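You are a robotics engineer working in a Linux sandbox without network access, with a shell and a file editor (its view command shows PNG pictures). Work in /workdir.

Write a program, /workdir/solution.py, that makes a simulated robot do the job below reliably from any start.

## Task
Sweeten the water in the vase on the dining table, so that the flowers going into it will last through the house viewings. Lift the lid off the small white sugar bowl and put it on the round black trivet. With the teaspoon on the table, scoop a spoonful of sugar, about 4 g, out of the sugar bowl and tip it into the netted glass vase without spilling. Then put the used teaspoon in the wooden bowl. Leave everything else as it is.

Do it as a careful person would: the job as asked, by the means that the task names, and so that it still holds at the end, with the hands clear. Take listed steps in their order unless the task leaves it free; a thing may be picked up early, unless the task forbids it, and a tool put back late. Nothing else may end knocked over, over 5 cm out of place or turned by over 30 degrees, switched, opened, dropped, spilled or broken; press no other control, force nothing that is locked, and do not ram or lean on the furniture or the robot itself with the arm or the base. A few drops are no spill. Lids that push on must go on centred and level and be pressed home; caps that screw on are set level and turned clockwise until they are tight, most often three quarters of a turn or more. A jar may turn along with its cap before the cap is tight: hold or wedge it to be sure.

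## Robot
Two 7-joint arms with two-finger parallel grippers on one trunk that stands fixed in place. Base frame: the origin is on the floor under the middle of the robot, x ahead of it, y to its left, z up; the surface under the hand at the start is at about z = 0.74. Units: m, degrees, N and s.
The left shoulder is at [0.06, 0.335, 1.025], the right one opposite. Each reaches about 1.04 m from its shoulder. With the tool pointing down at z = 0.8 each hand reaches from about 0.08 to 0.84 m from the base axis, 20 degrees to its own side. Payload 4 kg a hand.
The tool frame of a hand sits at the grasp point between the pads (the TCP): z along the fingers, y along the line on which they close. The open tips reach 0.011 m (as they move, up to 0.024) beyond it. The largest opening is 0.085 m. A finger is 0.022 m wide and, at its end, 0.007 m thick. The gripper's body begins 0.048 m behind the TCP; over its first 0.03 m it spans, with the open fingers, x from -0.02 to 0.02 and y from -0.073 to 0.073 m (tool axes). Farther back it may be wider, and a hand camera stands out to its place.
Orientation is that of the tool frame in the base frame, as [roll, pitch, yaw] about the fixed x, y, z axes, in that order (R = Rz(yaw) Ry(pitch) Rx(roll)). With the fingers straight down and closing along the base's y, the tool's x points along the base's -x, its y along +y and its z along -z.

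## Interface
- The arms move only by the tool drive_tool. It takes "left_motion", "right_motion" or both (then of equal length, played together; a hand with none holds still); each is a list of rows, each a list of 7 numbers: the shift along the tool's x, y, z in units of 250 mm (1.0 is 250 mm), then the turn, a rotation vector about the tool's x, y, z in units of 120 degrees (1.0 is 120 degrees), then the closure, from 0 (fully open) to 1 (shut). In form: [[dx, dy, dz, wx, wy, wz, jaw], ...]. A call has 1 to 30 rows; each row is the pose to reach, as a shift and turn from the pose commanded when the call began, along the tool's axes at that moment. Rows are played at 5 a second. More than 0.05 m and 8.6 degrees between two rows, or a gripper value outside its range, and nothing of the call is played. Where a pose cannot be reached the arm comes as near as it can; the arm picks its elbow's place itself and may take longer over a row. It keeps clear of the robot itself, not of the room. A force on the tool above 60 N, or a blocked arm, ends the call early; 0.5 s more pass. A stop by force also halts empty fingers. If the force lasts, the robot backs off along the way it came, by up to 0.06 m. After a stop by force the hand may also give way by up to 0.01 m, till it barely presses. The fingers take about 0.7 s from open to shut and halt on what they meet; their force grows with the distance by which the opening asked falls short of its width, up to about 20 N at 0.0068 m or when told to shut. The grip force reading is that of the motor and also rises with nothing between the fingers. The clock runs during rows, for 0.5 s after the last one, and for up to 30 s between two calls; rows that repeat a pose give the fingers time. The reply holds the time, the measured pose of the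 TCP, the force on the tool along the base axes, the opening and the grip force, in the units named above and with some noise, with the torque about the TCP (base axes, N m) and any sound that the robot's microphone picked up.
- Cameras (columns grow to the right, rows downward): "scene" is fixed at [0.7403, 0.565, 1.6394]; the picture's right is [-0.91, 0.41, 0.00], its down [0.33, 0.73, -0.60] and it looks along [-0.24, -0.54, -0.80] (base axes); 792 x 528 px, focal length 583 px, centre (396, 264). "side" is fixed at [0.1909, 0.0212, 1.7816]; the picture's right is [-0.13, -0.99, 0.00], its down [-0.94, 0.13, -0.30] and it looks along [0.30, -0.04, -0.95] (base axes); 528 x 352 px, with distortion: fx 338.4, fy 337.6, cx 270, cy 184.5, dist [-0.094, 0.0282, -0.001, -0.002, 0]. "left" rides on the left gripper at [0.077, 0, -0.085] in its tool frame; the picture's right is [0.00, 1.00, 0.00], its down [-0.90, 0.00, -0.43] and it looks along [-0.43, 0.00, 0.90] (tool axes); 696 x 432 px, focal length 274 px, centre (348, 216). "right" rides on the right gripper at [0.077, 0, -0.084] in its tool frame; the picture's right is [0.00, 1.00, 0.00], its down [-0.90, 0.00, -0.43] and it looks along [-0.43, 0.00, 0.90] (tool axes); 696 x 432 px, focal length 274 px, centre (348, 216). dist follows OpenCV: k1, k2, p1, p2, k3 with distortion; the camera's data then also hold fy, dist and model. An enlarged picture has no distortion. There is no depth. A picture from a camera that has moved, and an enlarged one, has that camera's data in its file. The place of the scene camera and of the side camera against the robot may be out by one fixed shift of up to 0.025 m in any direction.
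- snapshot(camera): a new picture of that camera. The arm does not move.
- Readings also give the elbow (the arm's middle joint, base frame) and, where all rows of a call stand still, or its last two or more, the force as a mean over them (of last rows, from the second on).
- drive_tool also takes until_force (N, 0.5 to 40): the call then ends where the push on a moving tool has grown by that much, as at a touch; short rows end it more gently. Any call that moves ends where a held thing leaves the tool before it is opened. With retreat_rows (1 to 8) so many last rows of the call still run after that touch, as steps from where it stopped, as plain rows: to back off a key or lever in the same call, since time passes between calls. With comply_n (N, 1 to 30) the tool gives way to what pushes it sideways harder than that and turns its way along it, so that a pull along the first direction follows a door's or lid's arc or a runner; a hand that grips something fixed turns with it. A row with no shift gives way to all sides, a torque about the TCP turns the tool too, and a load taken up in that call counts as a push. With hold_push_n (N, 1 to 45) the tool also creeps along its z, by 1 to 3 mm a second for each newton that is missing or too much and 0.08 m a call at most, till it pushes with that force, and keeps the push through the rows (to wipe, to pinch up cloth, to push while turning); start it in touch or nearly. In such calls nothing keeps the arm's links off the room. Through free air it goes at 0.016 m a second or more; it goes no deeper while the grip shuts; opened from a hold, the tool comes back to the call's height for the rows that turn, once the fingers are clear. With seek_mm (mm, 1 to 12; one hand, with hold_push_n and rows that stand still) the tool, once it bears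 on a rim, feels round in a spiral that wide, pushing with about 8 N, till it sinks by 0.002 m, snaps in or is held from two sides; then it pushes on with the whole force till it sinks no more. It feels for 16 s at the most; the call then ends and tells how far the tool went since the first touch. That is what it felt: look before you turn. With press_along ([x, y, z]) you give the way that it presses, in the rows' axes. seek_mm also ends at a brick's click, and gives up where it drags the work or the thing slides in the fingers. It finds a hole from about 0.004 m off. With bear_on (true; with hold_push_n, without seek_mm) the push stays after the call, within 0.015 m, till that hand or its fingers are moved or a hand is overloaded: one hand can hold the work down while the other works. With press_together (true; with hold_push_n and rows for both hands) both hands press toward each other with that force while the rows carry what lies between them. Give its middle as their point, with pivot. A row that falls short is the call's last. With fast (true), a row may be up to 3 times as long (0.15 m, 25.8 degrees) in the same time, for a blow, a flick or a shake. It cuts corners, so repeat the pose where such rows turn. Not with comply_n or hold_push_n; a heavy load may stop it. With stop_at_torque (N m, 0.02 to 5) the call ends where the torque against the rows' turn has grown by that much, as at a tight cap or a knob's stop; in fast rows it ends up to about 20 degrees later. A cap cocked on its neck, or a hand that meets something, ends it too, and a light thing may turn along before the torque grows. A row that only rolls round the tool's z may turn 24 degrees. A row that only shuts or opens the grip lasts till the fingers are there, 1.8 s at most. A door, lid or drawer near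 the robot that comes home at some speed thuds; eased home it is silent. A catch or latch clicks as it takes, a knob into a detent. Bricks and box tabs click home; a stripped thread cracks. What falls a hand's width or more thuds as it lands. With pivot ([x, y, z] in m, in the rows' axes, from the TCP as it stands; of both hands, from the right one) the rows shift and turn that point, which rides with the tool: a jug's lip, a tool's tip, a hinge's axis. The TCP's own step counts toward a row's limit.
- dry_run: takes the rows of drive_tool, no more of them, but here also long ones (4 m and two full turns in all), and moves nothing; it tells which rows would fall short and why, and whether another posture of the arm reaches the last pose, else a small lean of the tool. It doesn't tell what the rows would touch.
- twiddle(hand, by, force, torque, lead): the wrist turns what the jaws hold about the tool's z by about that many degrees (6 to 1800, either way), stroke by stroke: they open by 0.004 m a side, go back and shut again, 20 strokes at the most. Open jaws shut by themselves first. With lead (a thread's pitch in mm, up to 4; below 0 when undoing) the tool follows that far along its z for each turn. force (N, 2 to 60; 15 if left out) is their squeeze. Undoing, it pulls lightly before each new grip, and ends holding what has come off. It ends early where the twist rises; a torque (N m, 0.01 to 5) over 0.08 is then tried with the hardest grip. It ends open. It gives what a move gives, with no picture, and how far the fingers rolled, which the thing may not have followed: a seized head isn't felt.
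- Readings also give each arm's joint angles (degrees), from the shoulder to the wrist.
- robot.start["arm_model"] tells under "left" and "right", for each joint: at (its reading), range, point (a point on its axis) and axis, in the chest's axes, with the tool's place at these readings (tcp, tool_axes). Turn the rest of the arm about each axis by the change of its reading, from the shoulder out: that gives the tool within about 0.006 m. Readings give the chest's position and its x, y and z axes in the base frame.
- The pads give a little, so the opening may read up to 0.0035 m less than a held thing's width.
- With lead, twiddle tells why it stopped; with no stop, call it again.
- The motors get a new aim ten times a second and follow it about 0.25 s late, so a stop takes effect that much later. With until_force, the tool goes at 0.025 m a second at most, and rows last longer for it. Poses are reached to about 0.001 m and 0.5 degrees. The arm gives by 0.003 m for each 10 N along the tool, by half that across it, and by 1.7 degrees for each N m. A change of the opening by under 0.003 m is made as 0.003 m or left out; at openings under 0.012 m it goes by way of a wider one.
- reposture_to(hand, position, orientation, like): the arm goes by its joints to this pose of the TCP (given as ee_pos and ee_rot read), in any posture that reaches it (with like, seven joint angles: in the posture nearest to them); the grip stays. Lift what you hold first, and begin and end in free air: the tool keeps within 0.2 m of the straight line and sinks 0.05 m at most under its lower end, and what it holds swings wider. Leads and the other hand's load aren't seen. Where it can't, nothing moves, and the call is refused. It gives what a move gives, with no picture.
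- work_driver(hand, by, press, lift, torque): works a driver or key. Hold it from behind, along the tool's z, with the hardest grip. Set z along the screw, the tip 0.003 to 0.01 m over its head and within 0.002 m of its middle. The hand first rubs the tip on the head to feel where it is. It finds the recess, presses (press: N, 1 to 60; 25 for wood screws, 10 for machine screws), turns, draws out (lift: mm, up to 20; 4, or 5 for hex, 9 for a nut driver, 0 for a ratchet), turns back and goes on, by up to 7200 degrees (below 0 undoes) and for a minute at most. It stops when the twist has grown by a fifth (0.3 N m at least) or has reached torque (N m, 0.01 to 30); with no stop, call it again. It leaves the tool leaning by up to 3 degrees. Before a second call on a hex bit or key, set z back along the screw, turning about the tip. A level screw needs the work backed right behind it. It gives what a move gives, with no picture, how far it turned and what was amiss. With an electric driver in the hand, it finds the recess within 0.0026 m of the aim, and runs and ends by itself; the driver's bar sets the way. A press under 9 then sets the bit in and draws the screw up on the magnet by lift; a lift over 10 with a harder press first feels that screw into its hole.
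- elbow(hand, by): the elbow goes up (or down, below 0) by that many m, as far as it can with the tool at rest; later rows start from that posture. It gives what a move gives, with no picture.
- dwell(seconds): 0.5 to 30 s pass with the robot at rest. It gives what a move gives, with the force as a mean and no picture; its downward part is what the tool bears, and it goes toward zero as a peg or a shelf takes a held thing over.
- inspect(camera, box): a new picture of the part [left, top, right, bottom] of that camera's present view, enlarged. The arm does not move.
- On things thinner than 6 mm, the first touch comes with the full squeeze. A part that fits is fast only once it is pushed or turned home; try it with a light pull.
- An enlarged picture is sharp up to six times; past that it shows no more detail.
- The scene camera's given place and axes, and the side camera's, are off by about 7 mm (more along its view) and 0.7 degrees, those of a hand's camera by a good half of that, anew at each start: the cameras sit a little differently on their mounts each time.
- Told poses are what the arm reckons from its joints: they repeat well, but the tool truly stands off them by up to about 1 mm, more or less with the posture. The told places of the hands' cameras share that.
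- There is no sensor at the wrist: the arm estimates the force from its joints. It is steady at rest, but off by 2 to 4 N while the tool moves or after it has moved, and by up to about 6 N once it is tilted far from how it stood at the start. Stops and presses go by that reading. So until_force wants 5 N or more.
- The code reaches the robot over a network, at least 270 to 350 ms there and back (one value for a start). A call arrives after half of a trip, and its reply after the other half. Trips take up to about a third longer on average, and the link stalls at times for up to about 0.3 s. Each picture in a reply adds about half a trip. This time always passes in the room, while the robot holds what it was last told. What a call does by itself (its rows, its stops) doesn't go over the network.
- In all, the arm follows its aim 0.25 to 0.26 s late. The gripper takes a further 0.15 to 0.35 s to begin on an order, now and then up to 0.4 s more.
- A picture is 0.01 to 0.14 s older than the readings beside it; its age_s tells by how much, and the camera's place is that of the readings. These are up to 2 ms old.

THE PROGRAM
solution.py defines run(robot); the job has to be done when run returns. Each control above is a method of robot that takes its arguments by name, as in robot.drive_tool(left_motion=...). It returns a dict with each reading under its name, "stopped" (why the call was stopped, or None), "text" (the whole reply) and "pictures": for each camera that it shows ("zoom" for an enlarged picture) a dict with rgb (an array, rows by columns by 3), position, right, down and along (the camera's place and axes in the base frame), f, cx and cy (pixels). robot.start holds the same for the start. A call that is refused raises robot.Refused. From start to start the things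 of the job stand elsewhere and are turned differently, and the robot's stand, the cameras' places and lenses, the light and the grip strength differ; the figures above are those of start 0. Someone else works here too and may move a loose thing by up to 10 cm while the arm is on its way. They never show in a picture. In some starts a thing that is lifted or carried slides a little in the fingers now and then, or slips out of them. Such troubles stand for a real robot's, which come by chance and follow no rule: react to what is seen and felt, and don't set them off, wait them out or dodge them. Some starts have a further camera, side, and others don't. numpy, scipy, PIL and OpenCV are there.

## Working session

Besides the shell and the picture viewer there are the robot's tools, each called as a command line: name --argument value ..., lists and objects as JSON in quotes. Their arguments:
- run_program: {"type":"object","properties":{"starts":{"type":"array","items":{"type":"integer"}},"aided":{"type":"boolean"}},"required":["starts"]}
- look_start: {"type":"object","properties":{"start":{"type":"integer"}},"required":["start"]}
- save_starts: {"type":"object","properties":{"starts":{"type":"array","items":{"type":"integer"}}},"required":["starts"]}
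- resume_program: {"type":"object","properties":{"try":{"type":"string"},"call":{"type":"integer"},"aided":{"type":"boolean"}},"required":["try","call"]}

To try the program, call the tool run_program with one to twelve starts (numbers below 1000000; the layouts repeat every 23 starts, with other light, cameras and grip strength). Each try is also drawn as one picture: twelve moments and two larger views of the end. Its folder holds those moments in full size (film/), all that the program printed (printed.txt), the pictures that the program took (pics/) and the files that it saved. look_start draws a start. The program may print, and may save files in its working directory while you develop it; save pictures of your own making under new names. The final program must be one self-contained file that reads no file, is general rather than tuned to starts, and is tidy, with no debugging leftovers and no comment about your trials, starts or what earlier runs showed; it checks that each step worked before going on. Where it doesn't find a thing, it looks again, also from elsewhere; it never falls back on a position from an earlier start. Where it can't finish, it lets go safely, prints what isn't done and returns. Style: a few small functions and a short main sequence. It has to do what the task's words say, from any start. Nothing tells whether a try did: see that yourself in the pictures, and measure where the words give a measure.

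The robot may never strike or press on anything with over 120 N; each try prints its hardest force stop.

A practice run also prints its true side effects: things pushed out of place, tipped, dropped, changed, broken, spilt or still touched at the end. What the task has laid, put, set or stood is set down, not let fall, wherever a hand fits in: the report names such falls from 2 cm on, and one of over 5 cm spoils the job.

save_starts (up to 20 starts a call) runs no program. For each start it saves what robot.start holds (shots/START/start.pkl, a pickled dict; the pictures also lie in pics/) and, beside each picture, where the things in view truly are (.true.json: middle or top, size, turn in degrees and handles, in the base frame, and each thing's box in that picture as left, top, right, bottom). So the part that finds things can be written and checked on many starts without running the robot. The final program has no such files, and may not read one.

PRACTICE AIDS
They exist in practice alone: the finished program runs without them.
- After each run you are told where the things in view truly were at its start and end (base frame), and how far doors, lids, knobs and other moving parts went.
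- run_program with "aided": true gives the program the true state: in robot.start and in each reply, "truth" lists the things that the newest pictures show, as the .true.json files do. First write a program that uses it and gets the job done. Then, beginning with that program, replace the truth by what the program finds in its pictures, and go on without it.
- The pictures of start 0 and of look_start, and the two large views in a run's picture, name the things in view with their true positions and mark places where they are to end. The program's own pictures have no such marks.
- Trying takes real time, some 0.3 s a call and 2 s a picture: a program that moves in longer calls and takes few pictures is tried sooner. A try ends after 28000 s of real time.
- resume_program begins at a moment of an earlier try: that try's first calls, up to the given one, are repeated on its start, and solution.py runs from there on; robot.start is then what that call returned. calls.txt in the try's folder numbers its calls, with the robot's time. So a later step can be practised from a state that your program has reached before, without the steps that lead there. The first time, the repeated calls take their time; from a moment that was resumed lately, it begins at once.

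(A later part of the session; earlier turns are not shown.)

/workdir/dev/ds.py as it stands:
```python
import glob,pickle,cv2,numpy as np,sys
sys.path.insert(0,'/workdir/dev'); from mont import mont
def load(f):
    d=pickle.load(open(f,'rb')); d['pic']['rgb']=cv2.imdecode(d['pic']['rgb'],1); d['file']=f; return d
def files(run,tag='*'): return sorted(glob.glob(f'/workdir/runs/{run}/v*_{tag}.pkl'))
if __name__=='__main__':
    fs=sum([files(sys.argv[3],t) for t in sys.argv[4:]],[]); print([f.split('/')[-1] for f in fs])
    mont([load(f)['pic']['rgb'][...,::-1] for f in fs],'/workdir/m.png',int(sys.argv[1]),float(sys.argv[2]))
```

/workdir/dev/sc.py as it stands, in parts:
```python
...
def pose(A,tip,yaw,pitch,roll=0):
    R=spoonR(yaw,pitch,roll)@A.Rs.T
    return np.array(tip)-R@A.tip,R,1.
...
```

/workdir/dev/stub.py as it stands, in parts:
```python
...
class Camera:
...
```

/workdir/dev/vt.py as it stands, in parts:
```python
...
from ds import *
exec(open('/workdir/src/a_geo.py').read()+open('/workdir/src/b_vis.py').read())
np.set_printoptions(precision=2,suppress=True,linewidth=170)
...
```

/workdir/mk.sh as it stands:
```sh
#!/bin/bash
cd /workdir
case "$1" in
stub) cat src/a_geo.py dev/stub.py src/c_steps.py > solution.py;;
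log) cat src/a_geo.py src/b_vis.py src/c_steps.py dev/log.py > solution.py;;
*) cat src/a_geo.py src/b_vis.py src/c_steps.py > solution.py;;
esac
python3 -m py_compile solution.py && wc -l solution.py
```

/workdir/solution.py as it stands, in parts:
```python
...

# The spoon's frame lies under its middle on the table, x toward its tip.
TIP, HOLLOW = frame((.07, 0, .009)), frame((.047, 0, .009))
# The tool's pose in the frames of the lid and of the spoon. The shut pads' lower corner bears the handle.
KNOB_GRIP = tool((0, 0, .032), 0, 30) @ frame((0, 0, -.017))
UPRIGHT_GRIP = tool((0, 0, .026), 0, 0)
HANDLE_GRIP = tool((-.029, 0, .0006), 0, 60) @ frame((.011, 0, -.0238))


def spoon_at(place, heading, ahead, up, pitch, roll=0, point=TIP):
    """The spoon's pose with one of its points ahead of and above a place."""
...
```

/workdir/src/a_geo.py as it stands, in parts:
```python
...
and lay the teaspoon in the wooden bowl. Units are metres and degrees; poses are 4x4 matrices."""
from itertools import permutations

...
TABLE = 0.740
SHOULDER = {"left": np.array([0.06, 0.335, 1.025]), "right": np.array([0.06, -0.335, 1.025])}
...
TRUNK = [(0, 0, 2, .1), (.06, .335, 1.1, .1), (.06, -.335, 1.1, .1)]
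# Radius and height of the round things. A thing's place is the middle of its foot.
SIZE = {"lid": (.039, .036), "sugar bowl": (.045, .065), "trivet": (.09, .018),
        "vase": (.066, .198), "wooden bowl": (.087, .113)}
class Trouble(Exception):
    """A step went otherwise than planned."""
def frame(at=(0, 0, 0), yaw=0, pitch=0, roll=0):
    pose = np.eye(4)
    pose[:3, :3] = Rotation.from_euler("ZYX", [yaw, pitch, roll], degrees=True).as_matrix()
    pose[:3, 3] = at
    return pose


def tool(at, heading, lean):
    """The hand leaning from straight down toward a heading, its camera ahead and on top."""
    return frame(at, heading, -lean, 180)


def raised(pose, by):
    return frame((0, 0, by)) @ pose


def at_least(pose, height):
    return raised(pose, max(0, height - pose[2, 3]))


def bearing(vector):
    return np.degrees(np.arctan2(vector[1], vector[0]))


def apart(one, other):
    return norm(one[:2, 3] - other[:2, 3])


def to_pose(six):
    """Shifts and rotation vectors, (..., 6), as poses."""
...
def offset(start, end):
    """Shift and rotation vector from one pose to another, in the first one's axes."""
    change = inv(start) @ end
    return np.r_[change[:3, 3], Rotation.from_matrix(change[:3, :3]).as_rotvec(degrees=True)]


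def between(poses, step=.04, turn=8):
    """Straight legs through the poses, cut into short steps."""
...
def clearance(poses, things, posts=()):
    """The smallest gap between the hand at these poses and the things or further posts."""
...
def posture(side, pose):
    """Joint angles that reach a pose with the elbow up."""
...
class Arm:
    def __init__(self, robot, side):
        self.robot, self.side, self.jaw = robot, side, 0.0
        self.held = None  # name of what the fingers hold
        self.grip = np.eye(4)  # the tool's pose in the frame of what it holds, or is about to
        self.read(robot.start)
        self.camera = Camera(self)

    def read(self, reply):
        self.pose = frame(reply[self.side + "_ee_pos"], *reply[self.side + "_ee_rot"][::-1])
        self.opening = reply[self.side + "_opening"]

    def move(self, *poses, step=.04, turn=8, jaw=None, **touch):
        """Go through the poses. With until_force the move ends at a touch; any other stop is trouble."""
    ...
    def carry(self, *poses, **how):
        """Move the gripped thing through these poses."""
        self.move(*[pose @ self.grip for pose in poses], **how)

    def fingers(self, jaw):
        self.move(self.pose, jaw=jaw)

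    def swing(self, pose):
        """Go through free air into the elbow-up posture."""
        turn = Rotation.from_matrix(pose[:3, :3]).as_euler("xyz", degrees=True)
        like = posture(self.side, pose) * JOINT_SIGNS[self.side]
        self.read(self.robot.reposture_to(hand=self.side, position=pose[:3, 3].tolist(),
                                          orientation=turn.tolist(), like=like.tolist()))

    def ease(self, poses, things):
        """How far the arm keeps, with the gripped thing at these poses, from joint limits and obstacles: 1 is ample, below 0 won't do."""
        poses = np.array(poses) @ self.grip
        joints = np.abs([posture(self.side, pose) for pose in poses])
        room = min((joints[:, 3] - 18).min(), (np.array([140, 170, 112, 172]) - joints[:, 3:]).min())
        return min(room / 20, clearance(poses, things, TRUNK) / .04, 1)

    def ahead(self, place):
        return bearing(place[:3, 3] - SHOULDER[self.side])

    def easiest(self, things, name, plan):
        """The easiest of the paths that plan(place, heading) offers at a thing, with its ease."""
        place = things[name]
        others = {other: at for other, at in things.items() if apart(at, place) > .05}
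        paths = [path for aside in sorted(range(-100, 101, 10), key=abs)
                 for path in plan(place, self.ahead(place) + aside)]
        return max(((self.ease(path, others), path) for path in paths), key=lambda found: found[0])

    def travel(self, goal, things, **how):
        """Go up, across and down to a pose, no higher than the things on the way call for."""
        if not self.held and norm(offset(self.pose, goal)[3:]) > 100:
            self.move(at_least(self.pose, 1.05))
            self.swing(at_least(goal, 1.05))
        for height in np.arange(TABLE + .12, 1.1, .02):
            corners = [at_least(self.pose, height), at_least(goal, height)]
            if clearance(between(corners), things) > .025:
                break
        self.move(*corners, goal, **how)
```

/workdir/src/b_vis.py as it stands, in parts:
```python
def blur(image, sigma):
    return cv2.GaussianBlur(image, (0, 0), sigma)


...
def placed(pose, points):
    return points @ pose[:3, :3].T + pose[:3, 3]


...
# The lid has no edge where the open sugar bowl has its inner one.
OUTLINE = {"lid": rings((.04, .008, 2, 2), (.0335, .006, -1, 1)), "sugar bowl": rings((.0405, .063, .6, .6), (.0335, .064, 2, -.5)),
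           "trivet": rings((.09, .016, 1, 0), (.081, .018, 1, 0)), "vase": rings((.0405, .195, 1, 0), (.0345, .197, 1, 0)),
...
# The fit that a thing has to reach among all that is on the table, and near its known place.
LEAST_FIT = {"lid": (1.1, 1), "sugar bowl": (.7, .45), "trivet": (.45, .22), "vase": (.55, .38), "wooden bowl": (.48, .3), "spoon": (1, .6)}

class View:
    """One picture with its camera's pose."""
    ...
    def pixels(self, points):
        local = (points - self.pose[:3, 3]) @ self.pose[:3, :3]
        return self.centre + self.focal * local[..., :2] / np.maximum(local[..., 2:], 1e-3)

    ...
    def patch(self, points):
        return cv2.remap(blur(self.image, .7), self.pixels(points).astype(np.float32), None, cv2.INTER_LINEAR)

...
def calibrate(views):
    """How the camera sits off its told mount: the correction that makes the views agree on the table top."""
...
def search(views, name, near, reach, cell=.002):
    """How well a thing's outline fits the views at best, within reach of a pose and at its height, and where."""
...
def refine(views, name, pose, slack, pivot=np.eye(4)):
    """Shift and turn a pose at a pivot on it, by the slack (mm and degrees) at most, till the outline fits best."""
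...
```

```bash
cd /workdir && sed -i 's/rings((.0405, .063, .6, .6), (.0335, .064, 2, -.5))/rings((.0405, .063, 1, 1), (.0335, .064, 1, -.5))/; s/"sugar bowl": (.7, .45)/"sugar bowl": (.65, .55)/' src/b_vis.py && python3 - <<'E'
s=open('/workdir/src/a_geo.py').read()
s=s.replace('''        self.grip = np.eye(4)  # the tool's pose in the frame of what it holds, or is about to
        self.read(robot.start)
        self.camera = Camera(self)
''','''        self.grip = np.eye(4)  # the tool's pose in the frame of what it holds, or is about to
        self.origin = None  # the tool's pose where it took hold
        self.correction = np.eye(4)  # how the hand's camera sits off its told mount
        self.read(robot.start)
        self.aim = self.ahead(frame((.6, self.pose[1, 3], 0)))  # bearing of this arm's part of the table
''')
i=s.index('    def ease(')
s=s[:i]+'''    def ease(self, poses, things):
        """How far the arm keeps from joint limits and obstacles at these poses: 1 is ample, below 0 won't do."""
        joints = np.abs([posture(self.side, pose) for pose in poses])
        room = min((joints[:, 3] - 18).min(), (np.array([140, 170, 112, 172]) - joints[:, 3:]).min())
        return min(room / 20, clearance(poses, things, TRUNK) / .04, 1)

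    def ahead(self, place):
        return bearing(place[:3, 3] - SHOULDER[self.side])

    def easiest(self, things, name, plan):
        """The easiest of the paths that plan(place, heading) offers at a thing, with its ease."""
        place = things[name]
        others = {other: at for other, at in things.items() if apart(at, place) > .03}
        paths = [path for aside in sorted(range(-100, 101, 10), key=abs) for path in plan(place, self.ahead(place) + aside)]
        return max(((self.ease(path @ self.grip, others), path) for path in paths), key=lambda found: found[0])

    def travel(self, goal, things, **how):
        """Go up, across and down to a pose, no higher and with no more turning than the way calls for."""
        if not self.held and norm(offset(self.pose, goal)[3:]) > 100:
            self.move(at_least(self.pose, 1.05))
            self.swing(at_least(goal, 1.05))
        routes = []
        for twist, height in product((0, 40, -40, 180), np.arange(TABLE + .12, 1.12, .03)):
            start, end = at_least(self.pose, height), at_least(goal, height)
            middle = start @ to_pose(offset(start, end) / 2)
            middle[:3, :3] = frame(yaw=twist)[:3, :3] @ middle[:3, :3]
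            routes.append((self.ease(between([start, middle, end]), things) - abs(twist) / 1000, [start, middle, end]))
            if routes[-1][0] > .6:
                break
        self.move(*max(routes, key=lambda route: route[0])[1], goal, **how)

    def park(self):
        self.move(at_least(self.pose, 1.05))
        self.swing(tool((.38, 1.2 * SHOULDER[self.side][1], 1.25), 0, 30))
'''
s=s.replace("from itertools import permutations","from itertools import permutations, product")
s=s.replace('''# Radius and height of the round things.''','''# Radius and height of the round things.''')
open('/workdir/src/a_geo.py','w').write(s)
E
cat >> src/b_vis.py <<'E'


def look(arm):
    return View(arm.robot.snapshot(camera=arm.side)["pictures"][arm.side], arm.correction)


def look_around(arm, aside):
    """Three views from high over the arm's part of the table."""
    base = frame(SHOULDER[arm.side], np.clip(arm.aim + aside, -35, 35))
    views = []
    for x, y, z, heading, lean in (.48, -.13, .11, 75, 27), (.61, 0, .16, 0, 48), (.48, .13, .11, -75, 27):
        (arm.move if views else arm.swing)(base @ tool((x, y, z), heading, lean))
        views.append(look(arm))
    arm.park()
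    return views


def note(things, name, place):
    things[name] = place
    if name == "lid" and place[2, 3] > TABLE + .05:
        things["sugar bowl"] = frame((*place[:2, 3], TABLE))


def survey(arms, things):
    """Find all things from above, and look from elsewhere for those that don't show."""
    views, missing = [], ["lid", "trivet", "vase", "wooden bowl", "spoon"]
    for aside in (0, 20, -20):
        for arm in arms:
            views += look_around(arm, aside)
            if not things and not aside:
                arm.correction = calibrate(views[-3:])
        for name in missing.copy():
            # The lid may lie on the sugar bowl, the trivet or the table.
            heights = (.058, .018, 0) if name == "lid" and "sugar bowl" in things else (.058,) if name == "lid" else (0,)
            fit, place = max((search(views, name, frame((.65, 0, TABLE + up)), .8) for up in heights), key=lambda one: one[0])
            if fit > LEAST_FIT[name][0]:
                note(things, name, place)
                missing.remove(name)
        if not missing:
            return
    raise Trouble("nowhere to be seen: " + ", ".join(missing))


def locate(arm, name, things):
    """True up a thing's place from where the hand is."""
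    view = look(arm)
    fit, place = search([view], name, things[name], .13)
    if fit < LEAST_FIT[name][1]:
        raise Trouble(f"the {name} is not in sight")
    note(things, name, refine([view], name, place, (4, 4, 0, 0, 0, 5 if name == "spoon" else 0))[1])


def examine_spoon(arm):
    """See how the spoon has slid in the fingers, and return the share of its bowl that looks grainy."""
    view, spoon = look(arm), arm.pose @ inv(HANDLE_GRIP)
    middle = view.pixels(placed(spoon, np.array([.03, 0, .003])))
    box = np.r_[middle - (96, 60), middle + (96, 60)].astype(int).tolist()
    close = View(arm.robot.inspect(camera=arm.side, box=box)["pictures"]["zoom"], arm.correction)
    fit, spoon = refine([view, close], "spoon", spoon, (24, 2, 1, 2, 25, .7), pivot=frame((-.025, 0, .005), 0, -11))
    if fit < .4:
        raise Trouble("the spoon sits askew in the fingers")
    arm.grip = inv(spoon) @ arm.pose
    x, y = np.mgrid[-1:1:140j, -1:1:100j]
    grey = close.patch(placed(spoon @ HOLLOW, np.dstack([.022 * x, .014 * y, 0 * x]))).mean(2)
    slope = np.tensordot((1, 1j), np.gradient(blur(grey, .7)), 1)
    streaks = np.hypot(blur((slope ** 2).real, 5), blur((slope ** 2).imag, 5))
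    grain = np.sqrt(abs(blur(abs(slope) ** 2, 5) - streaks) / 2) / blur(grey, 5)
    return (grain[x ** 2 + y ** 2 < .8] > .03).mean()
E
cat > src/c_steps.py <<'E'


def spoon_at(place, heading, ahead, up, pitch, roll=0, point=TIP):
    """The spoon's pose with one of its points ahead of and above a place."""
    return place @ frame(yaw=heading) @ frame((ahead, 0, up), 0, pitch, roll) @ inv(point)


def from_above(place, heading):
    down = frame(place[:3, 3], heading)
    yield [raised(down, .045), down]


def as_it_lies(place, heading):
    return from_above(place, bearing(place[:3, 0]))


def onto_trivet(trivet, heading):
    return from_above(raised(trivet, SIZE["trivet"][1]), heading)


def scooping(bowl, heading):
    """Down to the floor, along it and up the far wall; then a tilt back settles the heap over the bowl."""
    keys = [(.055, .11, 25), (.015, .08, 40), (.01, .05, 50), (.002, .025, 60), (.003, .0095, 61), (.012, .0095, 54),
            (.022, .0105, 47), (.03, .017, 39), (.034, .025, 32), (.035, .035, 25), (.034, .045, 18), (.031, .057, 9),
            (.027, .07, 1), (.023, .1, -5), (.023, .11, -15), (.023, .12, -5)]
    yield [spoon_at(bowl, heading, *key) for key in keys]


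def returning(bowl, heading):
    yield [spoon_at(bowl, heading, *key) for key in ((.023, .12, -5), (.023, .08, 0), (.005, .05, 55), (.005, .1, 50))]


def pouring(vase, heading):
    keys = [(-.03, .24, -5, 0), (0, .22, -4, 0), (0, .215, 10, 40), (0, .215, 20, 60), (0, .215, 25, 100)]
    for way in (1, -1):
        yield [spoon_at(vase, heading, ahead, up, pitch, way * roll, HOLLOW) for ahead, up, pitch, roll in keys]


def laying(bowl, heading):
    yield [spoon_at(bowl, heading, .038, up, 38) for up in (.13, .018)]


def best_arm(arms, things, grip, plans):
    """The arm that can follow the plans more easily; between equals, the nearer one."""
    def merit(arm):
        arm.grip = grip
        ease = min(arm.easiest(things, name, plan)[0] for name, plan in plans.items())
        return min(ease, .6), -sum(norm(things[name][:3, 3] - SHOULDER[arm.side]) for name in plans)

    return max(arms, key=merit)


def approach(arm, things, name, plan, **how):
    """Hover at the start of the easiest path until the thing is seen to lie where the path expects it.
    Return the path, trued up."""
    for _ in range(4):
        place = things[name]
        _, path = arm.easiest(things, name, plan)
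        arm.travel(path[0] @ arm.grip, things, **how)
        locate(arm, name, things)
        miss = offset(place, things[name])
        if norm(miss[:3]) < .012 and norm(miss[3:]) < 10:
            return things[name] @ inv(place) @ path
    raise Trouble(f"the {name} keeps moving")


def close_on(arm, name, least, most):
    arm.fingers(1)
    if not least < arm.opening < most:
        raise Trouble(f"the fingers missed the {name}")
    arm.held, arm.origin = name, arm.pose


def release(arm, jaw):
    arm.held = None
    arm.fingers(jaw)
    arm.move(raised(arm.pose, .05), step=.015)


def move_lid(arms, things):
    arm = best_arm(arms, things, KNOB_GRIP, {"lid": from_above, "trivet": onto_trivet})
    _, down = approach(arm, things, "lid", from_above, jaw=.45)
    arm.carry(down, step=.015)
    close_on(arm, "lid", .014, .026)
    arm.carry(raised(down, .03), step=.01)
    _, down = approach(arm, things, "trivet", onto_trivet)
    arm.carry(raised(down, .015), step=.015)
    arm.carry(raised(down, -.006), step=.003, until_force=6)
    release(arm, .45)
    things["lid"] = frame(down[:3, 3])
    locate(arm, "lid", things)
    if apart(things["lid"], things["trivet"]) > .04:
        raise Trouble("the lid is not on the trivet")
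    arm.park()


def turn_spoon(arms, things, heading):
    """Turn the spoon, barely lifted, to a heading."""
    def turning(spoon, _):
        ahead = arm.ahead(spoon)
        for flip in (0, 180):
            start, end = ((yaw + flip - ahead + 180) % 360 - 180 for yaw in (bearing(spoon[:3, 0]), heading))
            path = [frame(spoon[:3, 3] + (0, 0, .004), ahead + yaw) for yaw in np.linspace(start, end, 4)]
            yield [raised(path[0], .05), *path]

    arm = best_arm(arms, things, UPRIGHT_GRIP, {"spoon": from_above})
    _, *path = approach(arm, things, "spoon", turning, jaw=.3)
    arm.carry(raised(path[0], .012), jaw=.7, step=.015)
    arm.carry(raised(path[0], -.004), until_force=10)
    close_on(arm, "spoon", .003, .011)
    arm.carry(*path, raised(path[-1], -.004))
    things["spoon"] = frame(things["spoon"][:3, 3], heading)
    release(arm, .7)
    arm.park()


def take_spoon(arms, things, plans):
    """Take the spoon by its handle, with the arm that suits the plans, and return that arm."""
    arm = best_arm(arms, things, HANDLE_GRIP, {"spoon": from_above, **plans})
    if arm.easiest(things, "spoon", as_it_lies)[0] < .3:
        _, (_, laid) = arm.easiest(things, "spoon", from_above)
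        turn_spoon(arms, things, bearing(laid[:3, 0]))
        arm.grip = HANDLE_GRIP
    _, spoon = approach(arm, things, "spoon", as_it_lies, jaw=.3)
    # Pressing the handle's flat end onto the table lays the spoon level.
    press = spoon @ frame((-.026, 0, .0016))
    arm.carry(raised(press, .04), jaw=1)
    arm.carry(raised(press, .007), step=.015)
    arm.carry(raised(press, -.004), step=.0015, until_force=5)
    arm.carry(raised(press, .008))
    arm.carry(raised(spoon, .012), jaw=.72)
    arm.carry(spoon, step=.005)
    close_on(arm, "spoon", .006, .011)
    arm.carry(raised(spoon, .03), step=.01)
    examine_spoon(arm)
    return arm


def scoop(arm, things):
    path = approach(arm, things, "sugar bowl", scooping)
    examine_spoon(arm)
    if norm(offset(HANDLE_GRIP, arm.grip)[:3]) > .02:
        raise Trouble("the spoon has slid too far to reach the sugar")
    arm.carry(path[1], step=.015, turn=6)
    arm.held = "spoonful"
    arm.carry(*path[2:-3], step=.007, turn=4.5)
    arm.carry(*path[-3:], step=.012, turn=4)
    if examine_spoon(arm) < .85:
        raise Trouble("the spoon came up short")
    arm.carry(path[-1], turn=4)


def pour(arm, things):
    path = approach(arm, things, "vase", pouring, step=.02, turn=4)
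    if examine_spoon(arm) < .7:
        raise Trouble("the sugar was lost on the way")
    for _ in range(3):
        arm.carry(*path[1:], path[-1], step=.012, turn=6)
        arm.carry(path[2], path[0], step=.02)
        if examine_spoon(arm) < .5:
            arm.held = "spoon"
            return
    raise Trouble("the sugar stays on the spoon")


def sweeten(arms, things):
    arm = take_spoon(arms, things, {"sugar bowl": scooping, "vase": pouring, "wooden bowl": laying})
    scoop(arm, things)
    pour(arm, things)


def put_away(arms, things):
    arm = next((arm for arm in arms if arm.held), None) or take_spoon(arms, things, {"wooden bowl": laying})
    _, down = approach(arm, things, "wooden bowl", laying)
    examine_spoon(arm)
    arm.carry(down, step=.015)
    release(arm, .75)
    arm.move(raised(arm.pose, .06), jaw=.3)
    fit, _ = refine([look(arm)], "spoon", down, (20, 20, 15, 0, 15, 30))
    arm.park()


def let_go(arm, things):
    """Return any sugar to its bowl, set down what the hand holds where it came from, and get clear."""
    if arm.held == "spoonful":
        arm.move(raised(arm.pose, .05), step=.01)
        arm.carry(*approach(arm, things, "sugar bowl", returning, step=.02, turn=4), step=.012, turn=6)
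        arm.held = "spoon"
    if arm.held:
        arm.travel(raised(arm.origin, .04), things)
        arm.move(arm.origin, step=.005, until_force=8)
    release(arm, .45)
    arm.park()


def succeeds(robot, *actions):
    try:
        for action, *arguments in actions:
            action(*arguments)
        return True
    except (Trouble, robot.Refused) as trouble:
        print("Trouble:", trouble)
        return False


def run(robot):
    arms, things = [Arm(robot, side) for side in SHOULDER], {}
    steps = [(move_lid, "put the lid on the trivet"), (sweeten, "tip a spoonful of sugar into the vase"),
             (put_away, "lay the spoon in the wooden bowl")]
    for _ in range(6):
        cleared = all([succeeds(robot, (let_go, arm, things)) for arm in arms])
        if cleared and succeeds(robot, (survey, arms, things)):
            while steps and succeeds(robot, (steps[0][0], arms, things)):
                del steps[0]
        if not steps:
            return
    for arm in arms:
        succeeds(robot, (let_go, arm, things))
    print("Not done:", "; ".join(what for _, what in steps))
E
python3 - <<'E'
s=open('/workdir/src/a_geo.py').read()
s=s.replace('''def at_least(pose, height):''','''# The spoon's frame lies under its middle on the table, x toward its tip.
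TIP, HOLLOW = frame((.07, 0, .009)), frame((.047, 0, .009))
# The tool's pose in the frames of the lid and of the spoon. The shut pads' lower corner bears the handle.
KNOB_GRIP = tool((0, 0, .032), 0, 30) @ frame((0, 0, -.017))
UPRIGHT_GRIP = tool((0, 0, .026), 0, 0)
HANDLE_GRIP = tool((-.029, 0, .0006), 0, 60) @ frame((.011, 0, -.0238))


def at_least(pose, height):''')
open('/workdir/src/a_geo.py','w').write(s)
E
cat > dev/log.py <<'E'


# ---- dev logging
import pickle, sys
np.set_printoptions(precision=1, suppress=True, linewidth=170)
NAMES = {"lid": "sugar bowl lid", "sugar bowl": "sugar bowl", "trivet": "trivet", "vase": "netted glass vase", "wooden bowl": "wooden bowl", "spoon": "teaspoon"}
TRUTH, COUNT, ARMS, CLOCK = {}, [0], {}, [0]
def _true(name):
    t = TRUTH.get(NAMES[name])
    if t: return frame([*t["centre"][:2], TABLE], t["yaw"]) if name == "spoon" else frame([*t["centre"][:2], t["foot_top_z"][0]])
class _Spy:
    def __init__(self, robot): self._r = robot
    def __getattr__(self, k):
        f = getattr(self._r, k)
        if k in ("start", "Refused"): return f
        def call(**kw):
            r = f(**kw); CLOCK[0] = r.get("time", CLOCK[0])
            for t in r.get("truth", []): TRUTH[t["name"]] = t
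            if r.get("stopped") and "until_force" not in kw: print("   stopped:", r["stopped"])
            if k in ("snapshot", "inspect"):
                fr = sys._getframe(1)
                while fr.f_code.co_name == "look": fr = fr.f_back
                tag = {"look_around": "survey", "examine_spoon": "grip" if k == "inspect" else "held", "put_away": "laid"}.get(fr.f_code.co_name) or fr.f_locals.get("name", fr.f_code.co_name).replace(" ", "")
                a = ARMS[kw["camera"]]; p = dict(list(r["pictures"].values())[0]); p["rgb"] = cv2.imencode(".png", p["rgb"])[1]
                pickle.dump(dict(tag=tag, side=a.side, pic=p, pose=a.pose, grip=a.grip, held=a.held, opening=a.opening, truth=dict(TRUTH), corr=a.correction), open(f"v{COUNT[0]:03d}_{tag}.pkl", "wb")); COUNT[0] += 1
            return r
        return call
def _wrap(name, after):
    f = globals()[name]
    def g(*a, **k):
        r = f(*a, **k); after(r, *a); return r
    globals()[name] = g
_S = {}
_wrap("search", lambda r, v, n, near, reach: (_S.update(fit=r[0]), reach > .5 and print(f"  seek {n} z{near[2,3]:.3f} {r[0]:.2f}", np.round(r[1][:2, 3], 3).tolist(), round(bearing(r[1][:3, 0])), "err", _true(n) is not None and round(apart(r[1], _true(n)) * 1000)), reach < .5 and r[0] < LEAST_FIT[n][1] and print("  unseen", n, round(r[0], 2))))
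_wrap("refine", lambda r, v, n, p, sl, *a: (_S.update(ref=r[0]), sys._getframe(2).f_code.co_name == "put_away" and print(f"  laid fit {r[0]:.2f}", offset(p, r[1]) * np.repeat([1000, 1], 3))))
_wrap("calibrate", lambda r, v: print("  calib", offset(np.eye(4), r) * np.repeat([1000, 10], 3)))
def _loc(r, arm, n, things):
    e = offset(_true(n), things[n]) * np.repeat([1000, 1], 3) if _true(n) is not None else np.zeros(6)
    print(f"{CLOCK[0]:4.0f} {arm.side} {n} {_S['fit']:.2f}/{_S['ref']:.2f}", np.round(things[n][:2, 3], 3).tolist(), "hd", round(bearing(arm.pose[:3, 0])), "ease", round(arm.ease([arm.pose], {}), 1), "err", e[[0, 1, 5]])
_wrap("locate", _loc)
def _exam(r, arm):
    G = frame((-.025, 0, .005), 0, -11); S = arm.pose @ inv(arm.grip); o = offset(S @ G, arm.pose @ inv(HANDLE_GRIP) @ G) * np.repeat([1000, 1], 3); t = TRUTH.get("teaspoon"); e = ""
    if t: e = (S[:3, :3].T @ (placed(S, np.array([0, 0, .007])) - t["centre"]) * 1000, round(np.degrees(np.arccos(S[2, 2])) - t["tilt"], 1))
    print(f"{CLOCK[0]:4.0f}   held {_S['ref']:.2f} slid {o[0]:.1f} dip {-o[4]:.1f} fill {r:.2f} open {arm.opening*1000:.1f}", *e)
_wrap("examine_spoon", _exam)
_wrap("turn_spoon", lambda r, a, t, h: print("  turned to", round(h)))
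_init = Arm.__init__
def _init2(self, robot, side): _init(self, robot, side); ARMS[side] = self
Arm.__init__ = _init2
_run = run
def run(robot):
    _run(_Spy(robot)); print("end", CLOCK[0])
E
./mk.sh log
```

```text
689 solution.py
```

```bash
cd /workdir && python3 - <<'E'
s=open('/workdir/src/a_geo.py').read()
s=s.replace('''        self.move(at_least(self.pose, 1.05))
        self.swing(tool((.38, 1.2''','''        self.move(at_least(self.pose, 1.05), jaw=0)
        self.swing(tool((.38, 1.2''')
open('/workdir/src/a_geo.py','w').write(s)
s=open('/workdir/src/c_steps.py').read()
s=s.replace('''    release(arm, .45)
    arm.park()


def succeeds''','''    release(arm, min(arm.jaw, .45))
    arm.park()


def succeeds''')
open('/workdir/src/c_steps.py','w').write(s)
E
./mk.sh log
```

```text
689 solution.py
```

run_program --starts '[1,3]' --aided true

```text
start 1: the program ran to its end; ended at 329 s after 126 calls; force stops 0; side effects: none; picture: runs/023_start1/film.png
truly, at the start (base frame, m): sugar bowl lid middle [0.63, -0.05, 0.816], turned -90.0 degrees; trivet middle [0.62, 0.22, 0.749], turned -90.0 degrees; teaspoon middle [0.486, -0.387, 0.747], turned 20.0 degrees; sugar bowl middle [0.63, -0.05, 0.772], turned -90.0 degrees; netted glass vase middle [0.785, -0.055, 0.839], turned 6.0 degrees; wooden bowl middle [0.4, -0.116, 0.798], turned 70.0 degrees; checked place mat middle [0.361, 0.034, 0.741], its own corners [[0.212, 0.261, 0.742], [0.214, -0.181, 0.742], [0.506, -0.188, 0.742], [0.505, 0.254, 0.742]], 100% lying open; salt shaker middle [0.45, 0.4, 0.784], turned -90.0 degrees
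truly, at the end (base frame, m): sugar bowl lid middle [0.62, 0.22, 0.776], turned -34.0 degrees; trivet middle [0.62, 0.22, 0.749], turned -90.0 degrees; teaspoon middle [0.386, -0.108, 0.789], turned -34.0 degrees; sugar bowl middle [0.63, -0.05, 0.772], turned -90.0 degrees; netted glass vase middle [0.785, -0.055, 0.839], turned 6.0 degrees; wooden bowl middle [0.4, -0.116, 0.798], turned 70.0 degrees
  calib [-0.7 -0.5 -4.3  3.6  0.6  0.4]
  calib [-0.2  0.2  0.6  0.2 -3.8 -1.3]
  seek lid z0.798 1.93 [0.632, -0.05] 0 err 2
  seek trivet z0.740 0.74 [0.62, 0.222] 0 err 2
  seek vase z0.740 1.18 [0.784, -0.054] 0 err 1
  seek wooden bowl z0.740 0.89 [0.4, -0.112] 0 err 4
  seek spoon z0.740 1.65 [0.486, -0.386] 18 err 1
  84 left lid 1.66/1.58 [0.631, -0.05] hd -64 ease 1 err [ 0.8 -0.4  0. ]
  95 left trivet 0.38/0.48 [0.621, 0.22] hd -11 ease 1 err [ 0.8 -0.3  0. ]
 103 left lid 1.53/1.61 [0.62, 0.22] hd -12 ease 1 err [ 0.2 -0.2  0. ]
 114 right spoon 1.25/1.61 [0.487, -0.386] hd 18 ease 1 err [1.  0.7 0.3]
  turned to 53
 136 right spoon 1.35/1.53 [0.487, -0.386] hd 54 ease 1 err [1.6 0.  0.8]
 151   held 1.15 slid 0.6 dip 0.4 fill 0.42 open 7.9 [ 1.6  0.6 -0.2] -0.1
   stopped: stopped in row 6 (right hand): the held thing left the tool; the commanded pose is now the measured one
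Trouble: the spoon slipped out
  seek lid z0.798 1.39 [0.634, -0.046] 0 err 266
  seek lid z0.758 2.01 [0.62, 0.222] 0 err 2
  seek lid z0.740 1.74 [0.624, 0.224] 0 err 6
  seek trivet z0.740 0.73 [0.62, 0.22] 0 err 0
  seek vase z0.740 1.20 [0.784, -0.054] 0 err 1
  seek wooden bowl z0.740 0.87 [0.4, -0.112] 0 err 4
  seek spoon z0.740 1.45 [0.494, -0.362] 60 err 1
 236 right spoon 1.34/1.57 [0.495, -0.362] hd 60 ease 1 err [ 1.5  0.2 -0.1]
 251   held 1.13 slid -0.3 dip 0.3 fill 0.43 open 7.9 [0.7 0.2 1.1] 0.5
 257 right sugar bowl 0.76/0.84 [0.631, -0.05] hd 76 ease 1 err [ 0.6 -0.1  0. ]
 257   held 0.88 slid 2.0 dip 4.7 fill 0.41 open 7.6 [2.2 0.3 0.9] 0.3
 271   held 0.91 slid 5.4 dip 3.6 fill 1.00 open 7.6 [ 1.6 -0.4  0.5] -1.0
 285 right vase 0.59/0.54 [0.786, -0.054] hd 11 ease 1 err [1.1 0.6 0. ]
 285   held 0.79 slid 6.2 dip 3.1 fill 1.00 open 7.6 [ 0.5 -0.   0.3] 0.2
 299   held 0.81 slid 6.0 dip 3.7 fill 0.39 open 7.6 [0.5 1.1 0.6] -0.1
 305 right wooden bowl 0.40/0.41 [0.4, -0.113] hd -36 ease 1 err [0.4 2.5 0. ]
 305   held 1.05 slid 8.5 dip 6.8 fill 0.26 open 7.3 [ 0.3  1.  -0.5] 0.1
  laid fit 0.99 [ 9.8 -2.2 -7.  -0.  -4.3  2. ]
end 329.1

start 3: the program ran to its end; ended at 238 s after 91 calls; force stops 0; side effects: none; picture: runs/023_start3/film.png
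truly, at the start (base frame, m): sugar bowl lid middle [0.63, -0.05, 0.816], turned -90.0 degrees; trivet middle [0.62, 0.22, 0.749], turned -90.0 degrees; teaspoon middle [0.542, -0.159, 0.747], turned -99.0 degrees; sugar bowl middle [0.63, -0.05, 0.772], turned -90.0 degrees; netted glass vase middle [0.872, -0.061, 0.839], turned -155.0 degrees; wooden bowl middle [0.374, -0.023, 0.798], turned 94.0 degrees; checked place mat middle [0.361, 0.034, 0.741], its own corners [[0.212, 0.261, 0.742], [0.214, -0.181, 0.742], [0.506, -0.188, 0.742], [0.505, 0.254, 0.742]], 100% lying open; salt shaker middle [0.45, 0.4, 0.784], turned -90.0 degrees
truly, at the end (base frame, m): sugar bowl lid middle [0.619, 0.221, 0.776], turned -62.0 degrees; trivet middle [0.62, 0.22, 0.749], turned -90.0 degrees; teaspoon middle [0.354, -0.018, 0.795], turned -15.0 degrees; sugar bowl middle [0.63, -0.05, 0.772], turned -90.0 degrees; netted glass vase middle [0.872, -0.061, 0.839], turned -155.0 degrees; wooden bowl middle [0.374, -0.023, 0.798], turned 94.0 degrees
  calib [-5.3 -1.4  8.3 -5.2  3.8  1.4]
  calib [-0.6  0.   1.7  0.3  1.6  2.7]
  seek lid z0.798 2.11 [0.63, -0.052] 0 err 2
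  seek trivet z0.740 0.79 [0.62, 0.22] 0 err 0
  seek vase z0.740 1.12 [0.87, -0.06] 0 err 2
  seek wooden bowl z0.740 0.89 [0.374, -0.024] 0 err 1
  seek spoon z0.740 1.51 [0.54, -0.162] -102 err 4
  87 left lid 1.72/1.71 [0.63, -0.049] hd -34 ease 1 err [-0.1  1.   0. ]
  97 left trivet 0.35/0.53 [0.619, 0.221] hd -12 ease 1 err [-0.8  1.1  0. ]
 106 left lid 1.58/1.73 [0.618, 0.222] hd -12 ease 1 err [-0.6  0.5  0. ]
 124 right spoon 1.34/1.64 [0.541, -0.16] hd -102 ease 1 err [ 1.  -0.5  0.4]
  turned to 90
 150 right spoon 1.10/1.57 [0.541, -0.162] hd 90 ease 1 err [-1.   0.9  0.5]
 164   held 1.05 slid 0.1 dip -0.0 fill 0.33 open 8.0 [-0.5  1.3 -0.3] 0.5
 170 right sugar bowl 0.94/0.98 [0.628, -0.052] hd 66 ease 1 err [-1.6 -2.3  0. ]
 170   held 0.98 slid 0.1 dip 1.0 fill 0.32 open 8.0 [-1.1  0.5  0.9] 1.2
 183   held 0.80 slid 0.0 dip -0.5 fill 1.00 open 8.0 [-1.2  0.3  0.1] -0.5
 193 right vase 0.62/0.57 [0.873, -0.06] hd 18 ease 1 err [0.7 0.6 0. ]
 193   held 0.83 slid 0.8 dip 1.1 fill 1.00 open 8.0 [-1.1 -0.6 -0.4] -0.3
 207   held 0.80 slid 0.8 dip 1.4 fill 0.32 open 8.0 [-0.7 -0.5 -0.6] -0.1
 214 right wooden bowl 0.51/0.46 [0.373, -0.024] hd -15 ease 1 err [-1.1 -0.6  0. ]
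 214   held 1.13 slid 4.1 dip 4.1 fill 0.32 open 7.7 [-1.  -0.2  0. ] -0.2
  laid fit 1.00 [  5.1  -0.5 -14.7   0.   -1.4   0.1]
end 237.8
```

View /workdir/runs/023_start1/film.png

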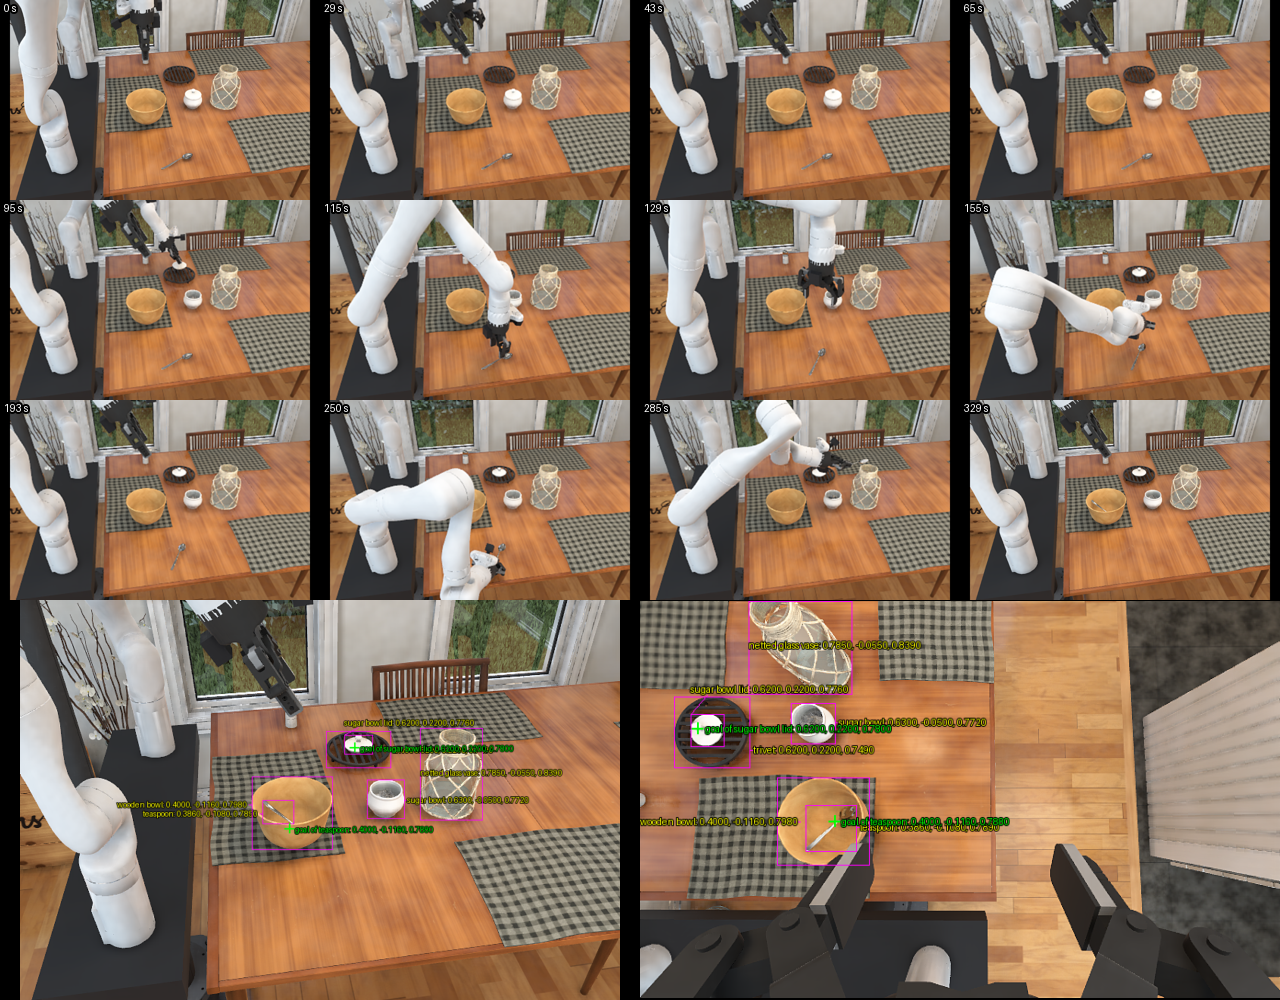

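```bash
cd /workdir; python3 dev/ds.py 4 0.56 023_start1 survey
```

```text
['v000_survey.pkl', 'v001_survey.pkl', 'v002_survey.pkl', 'v003_survey.pkl', 'v004_survey.pkl', 'v005_survey.pkl', 'v013_survey.pkl', 'v014_survey.pkl', 'v015_survey.pkl', 'v016_survey.pkl', 'v017_survey.pkl', 'v018_survey.pkl']
```

View /workdir/m.png

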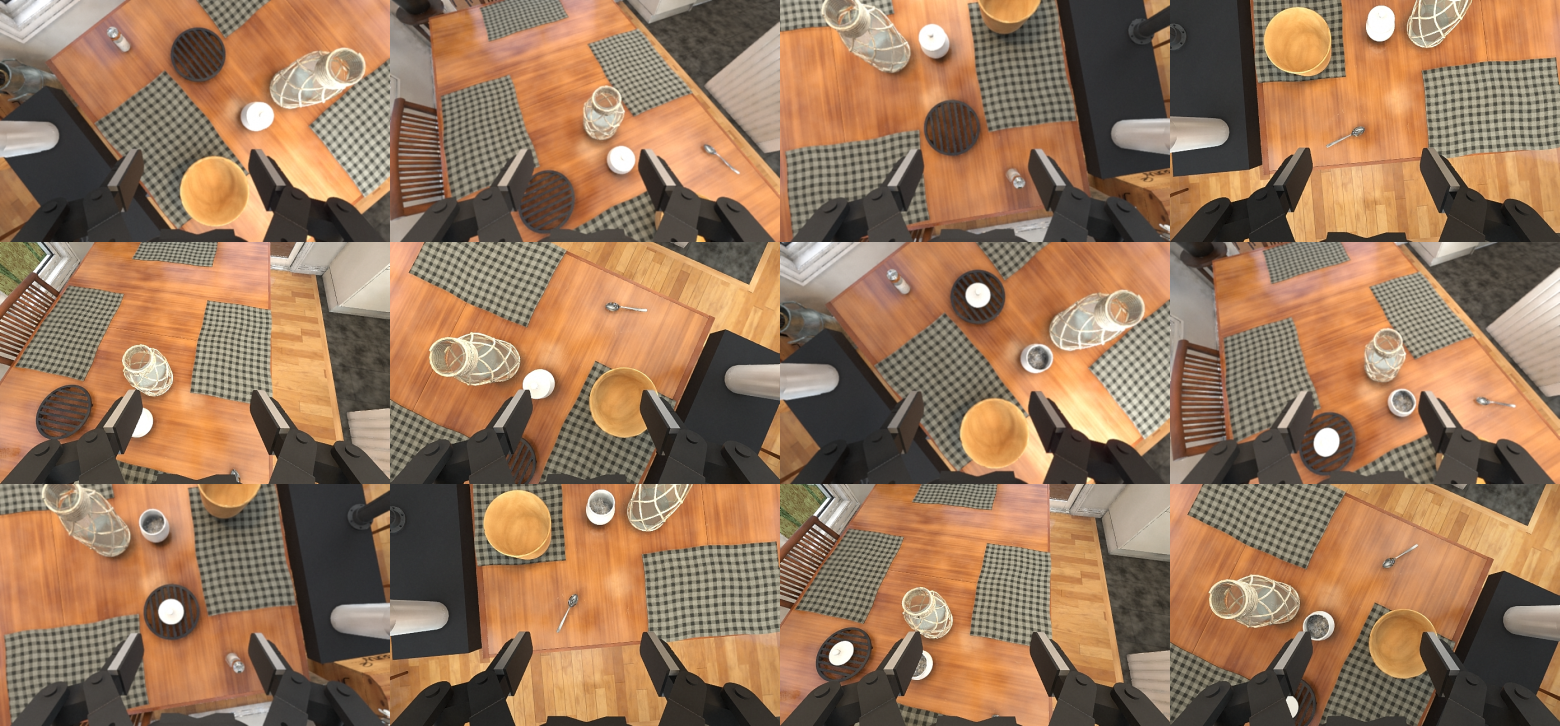

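```bash
cd /workdir && python3 - <<'E'
s=open('dev/log.py').read()
s=s.replace("np.set_printoptions(","import builtins\ndef print(*a):\n    with open('log.txt', 'a') as f: builtins.print(*a, file=f)\n    if str(a[0]).startswith(('Trouble', 'Not')): builtins.print(round(CLOCK[0]), *a)\nnp.set_printoptions(")
open('dev/log.py','w').write(s)
E
./mk.sh log
```

```text
693 solution.py
```

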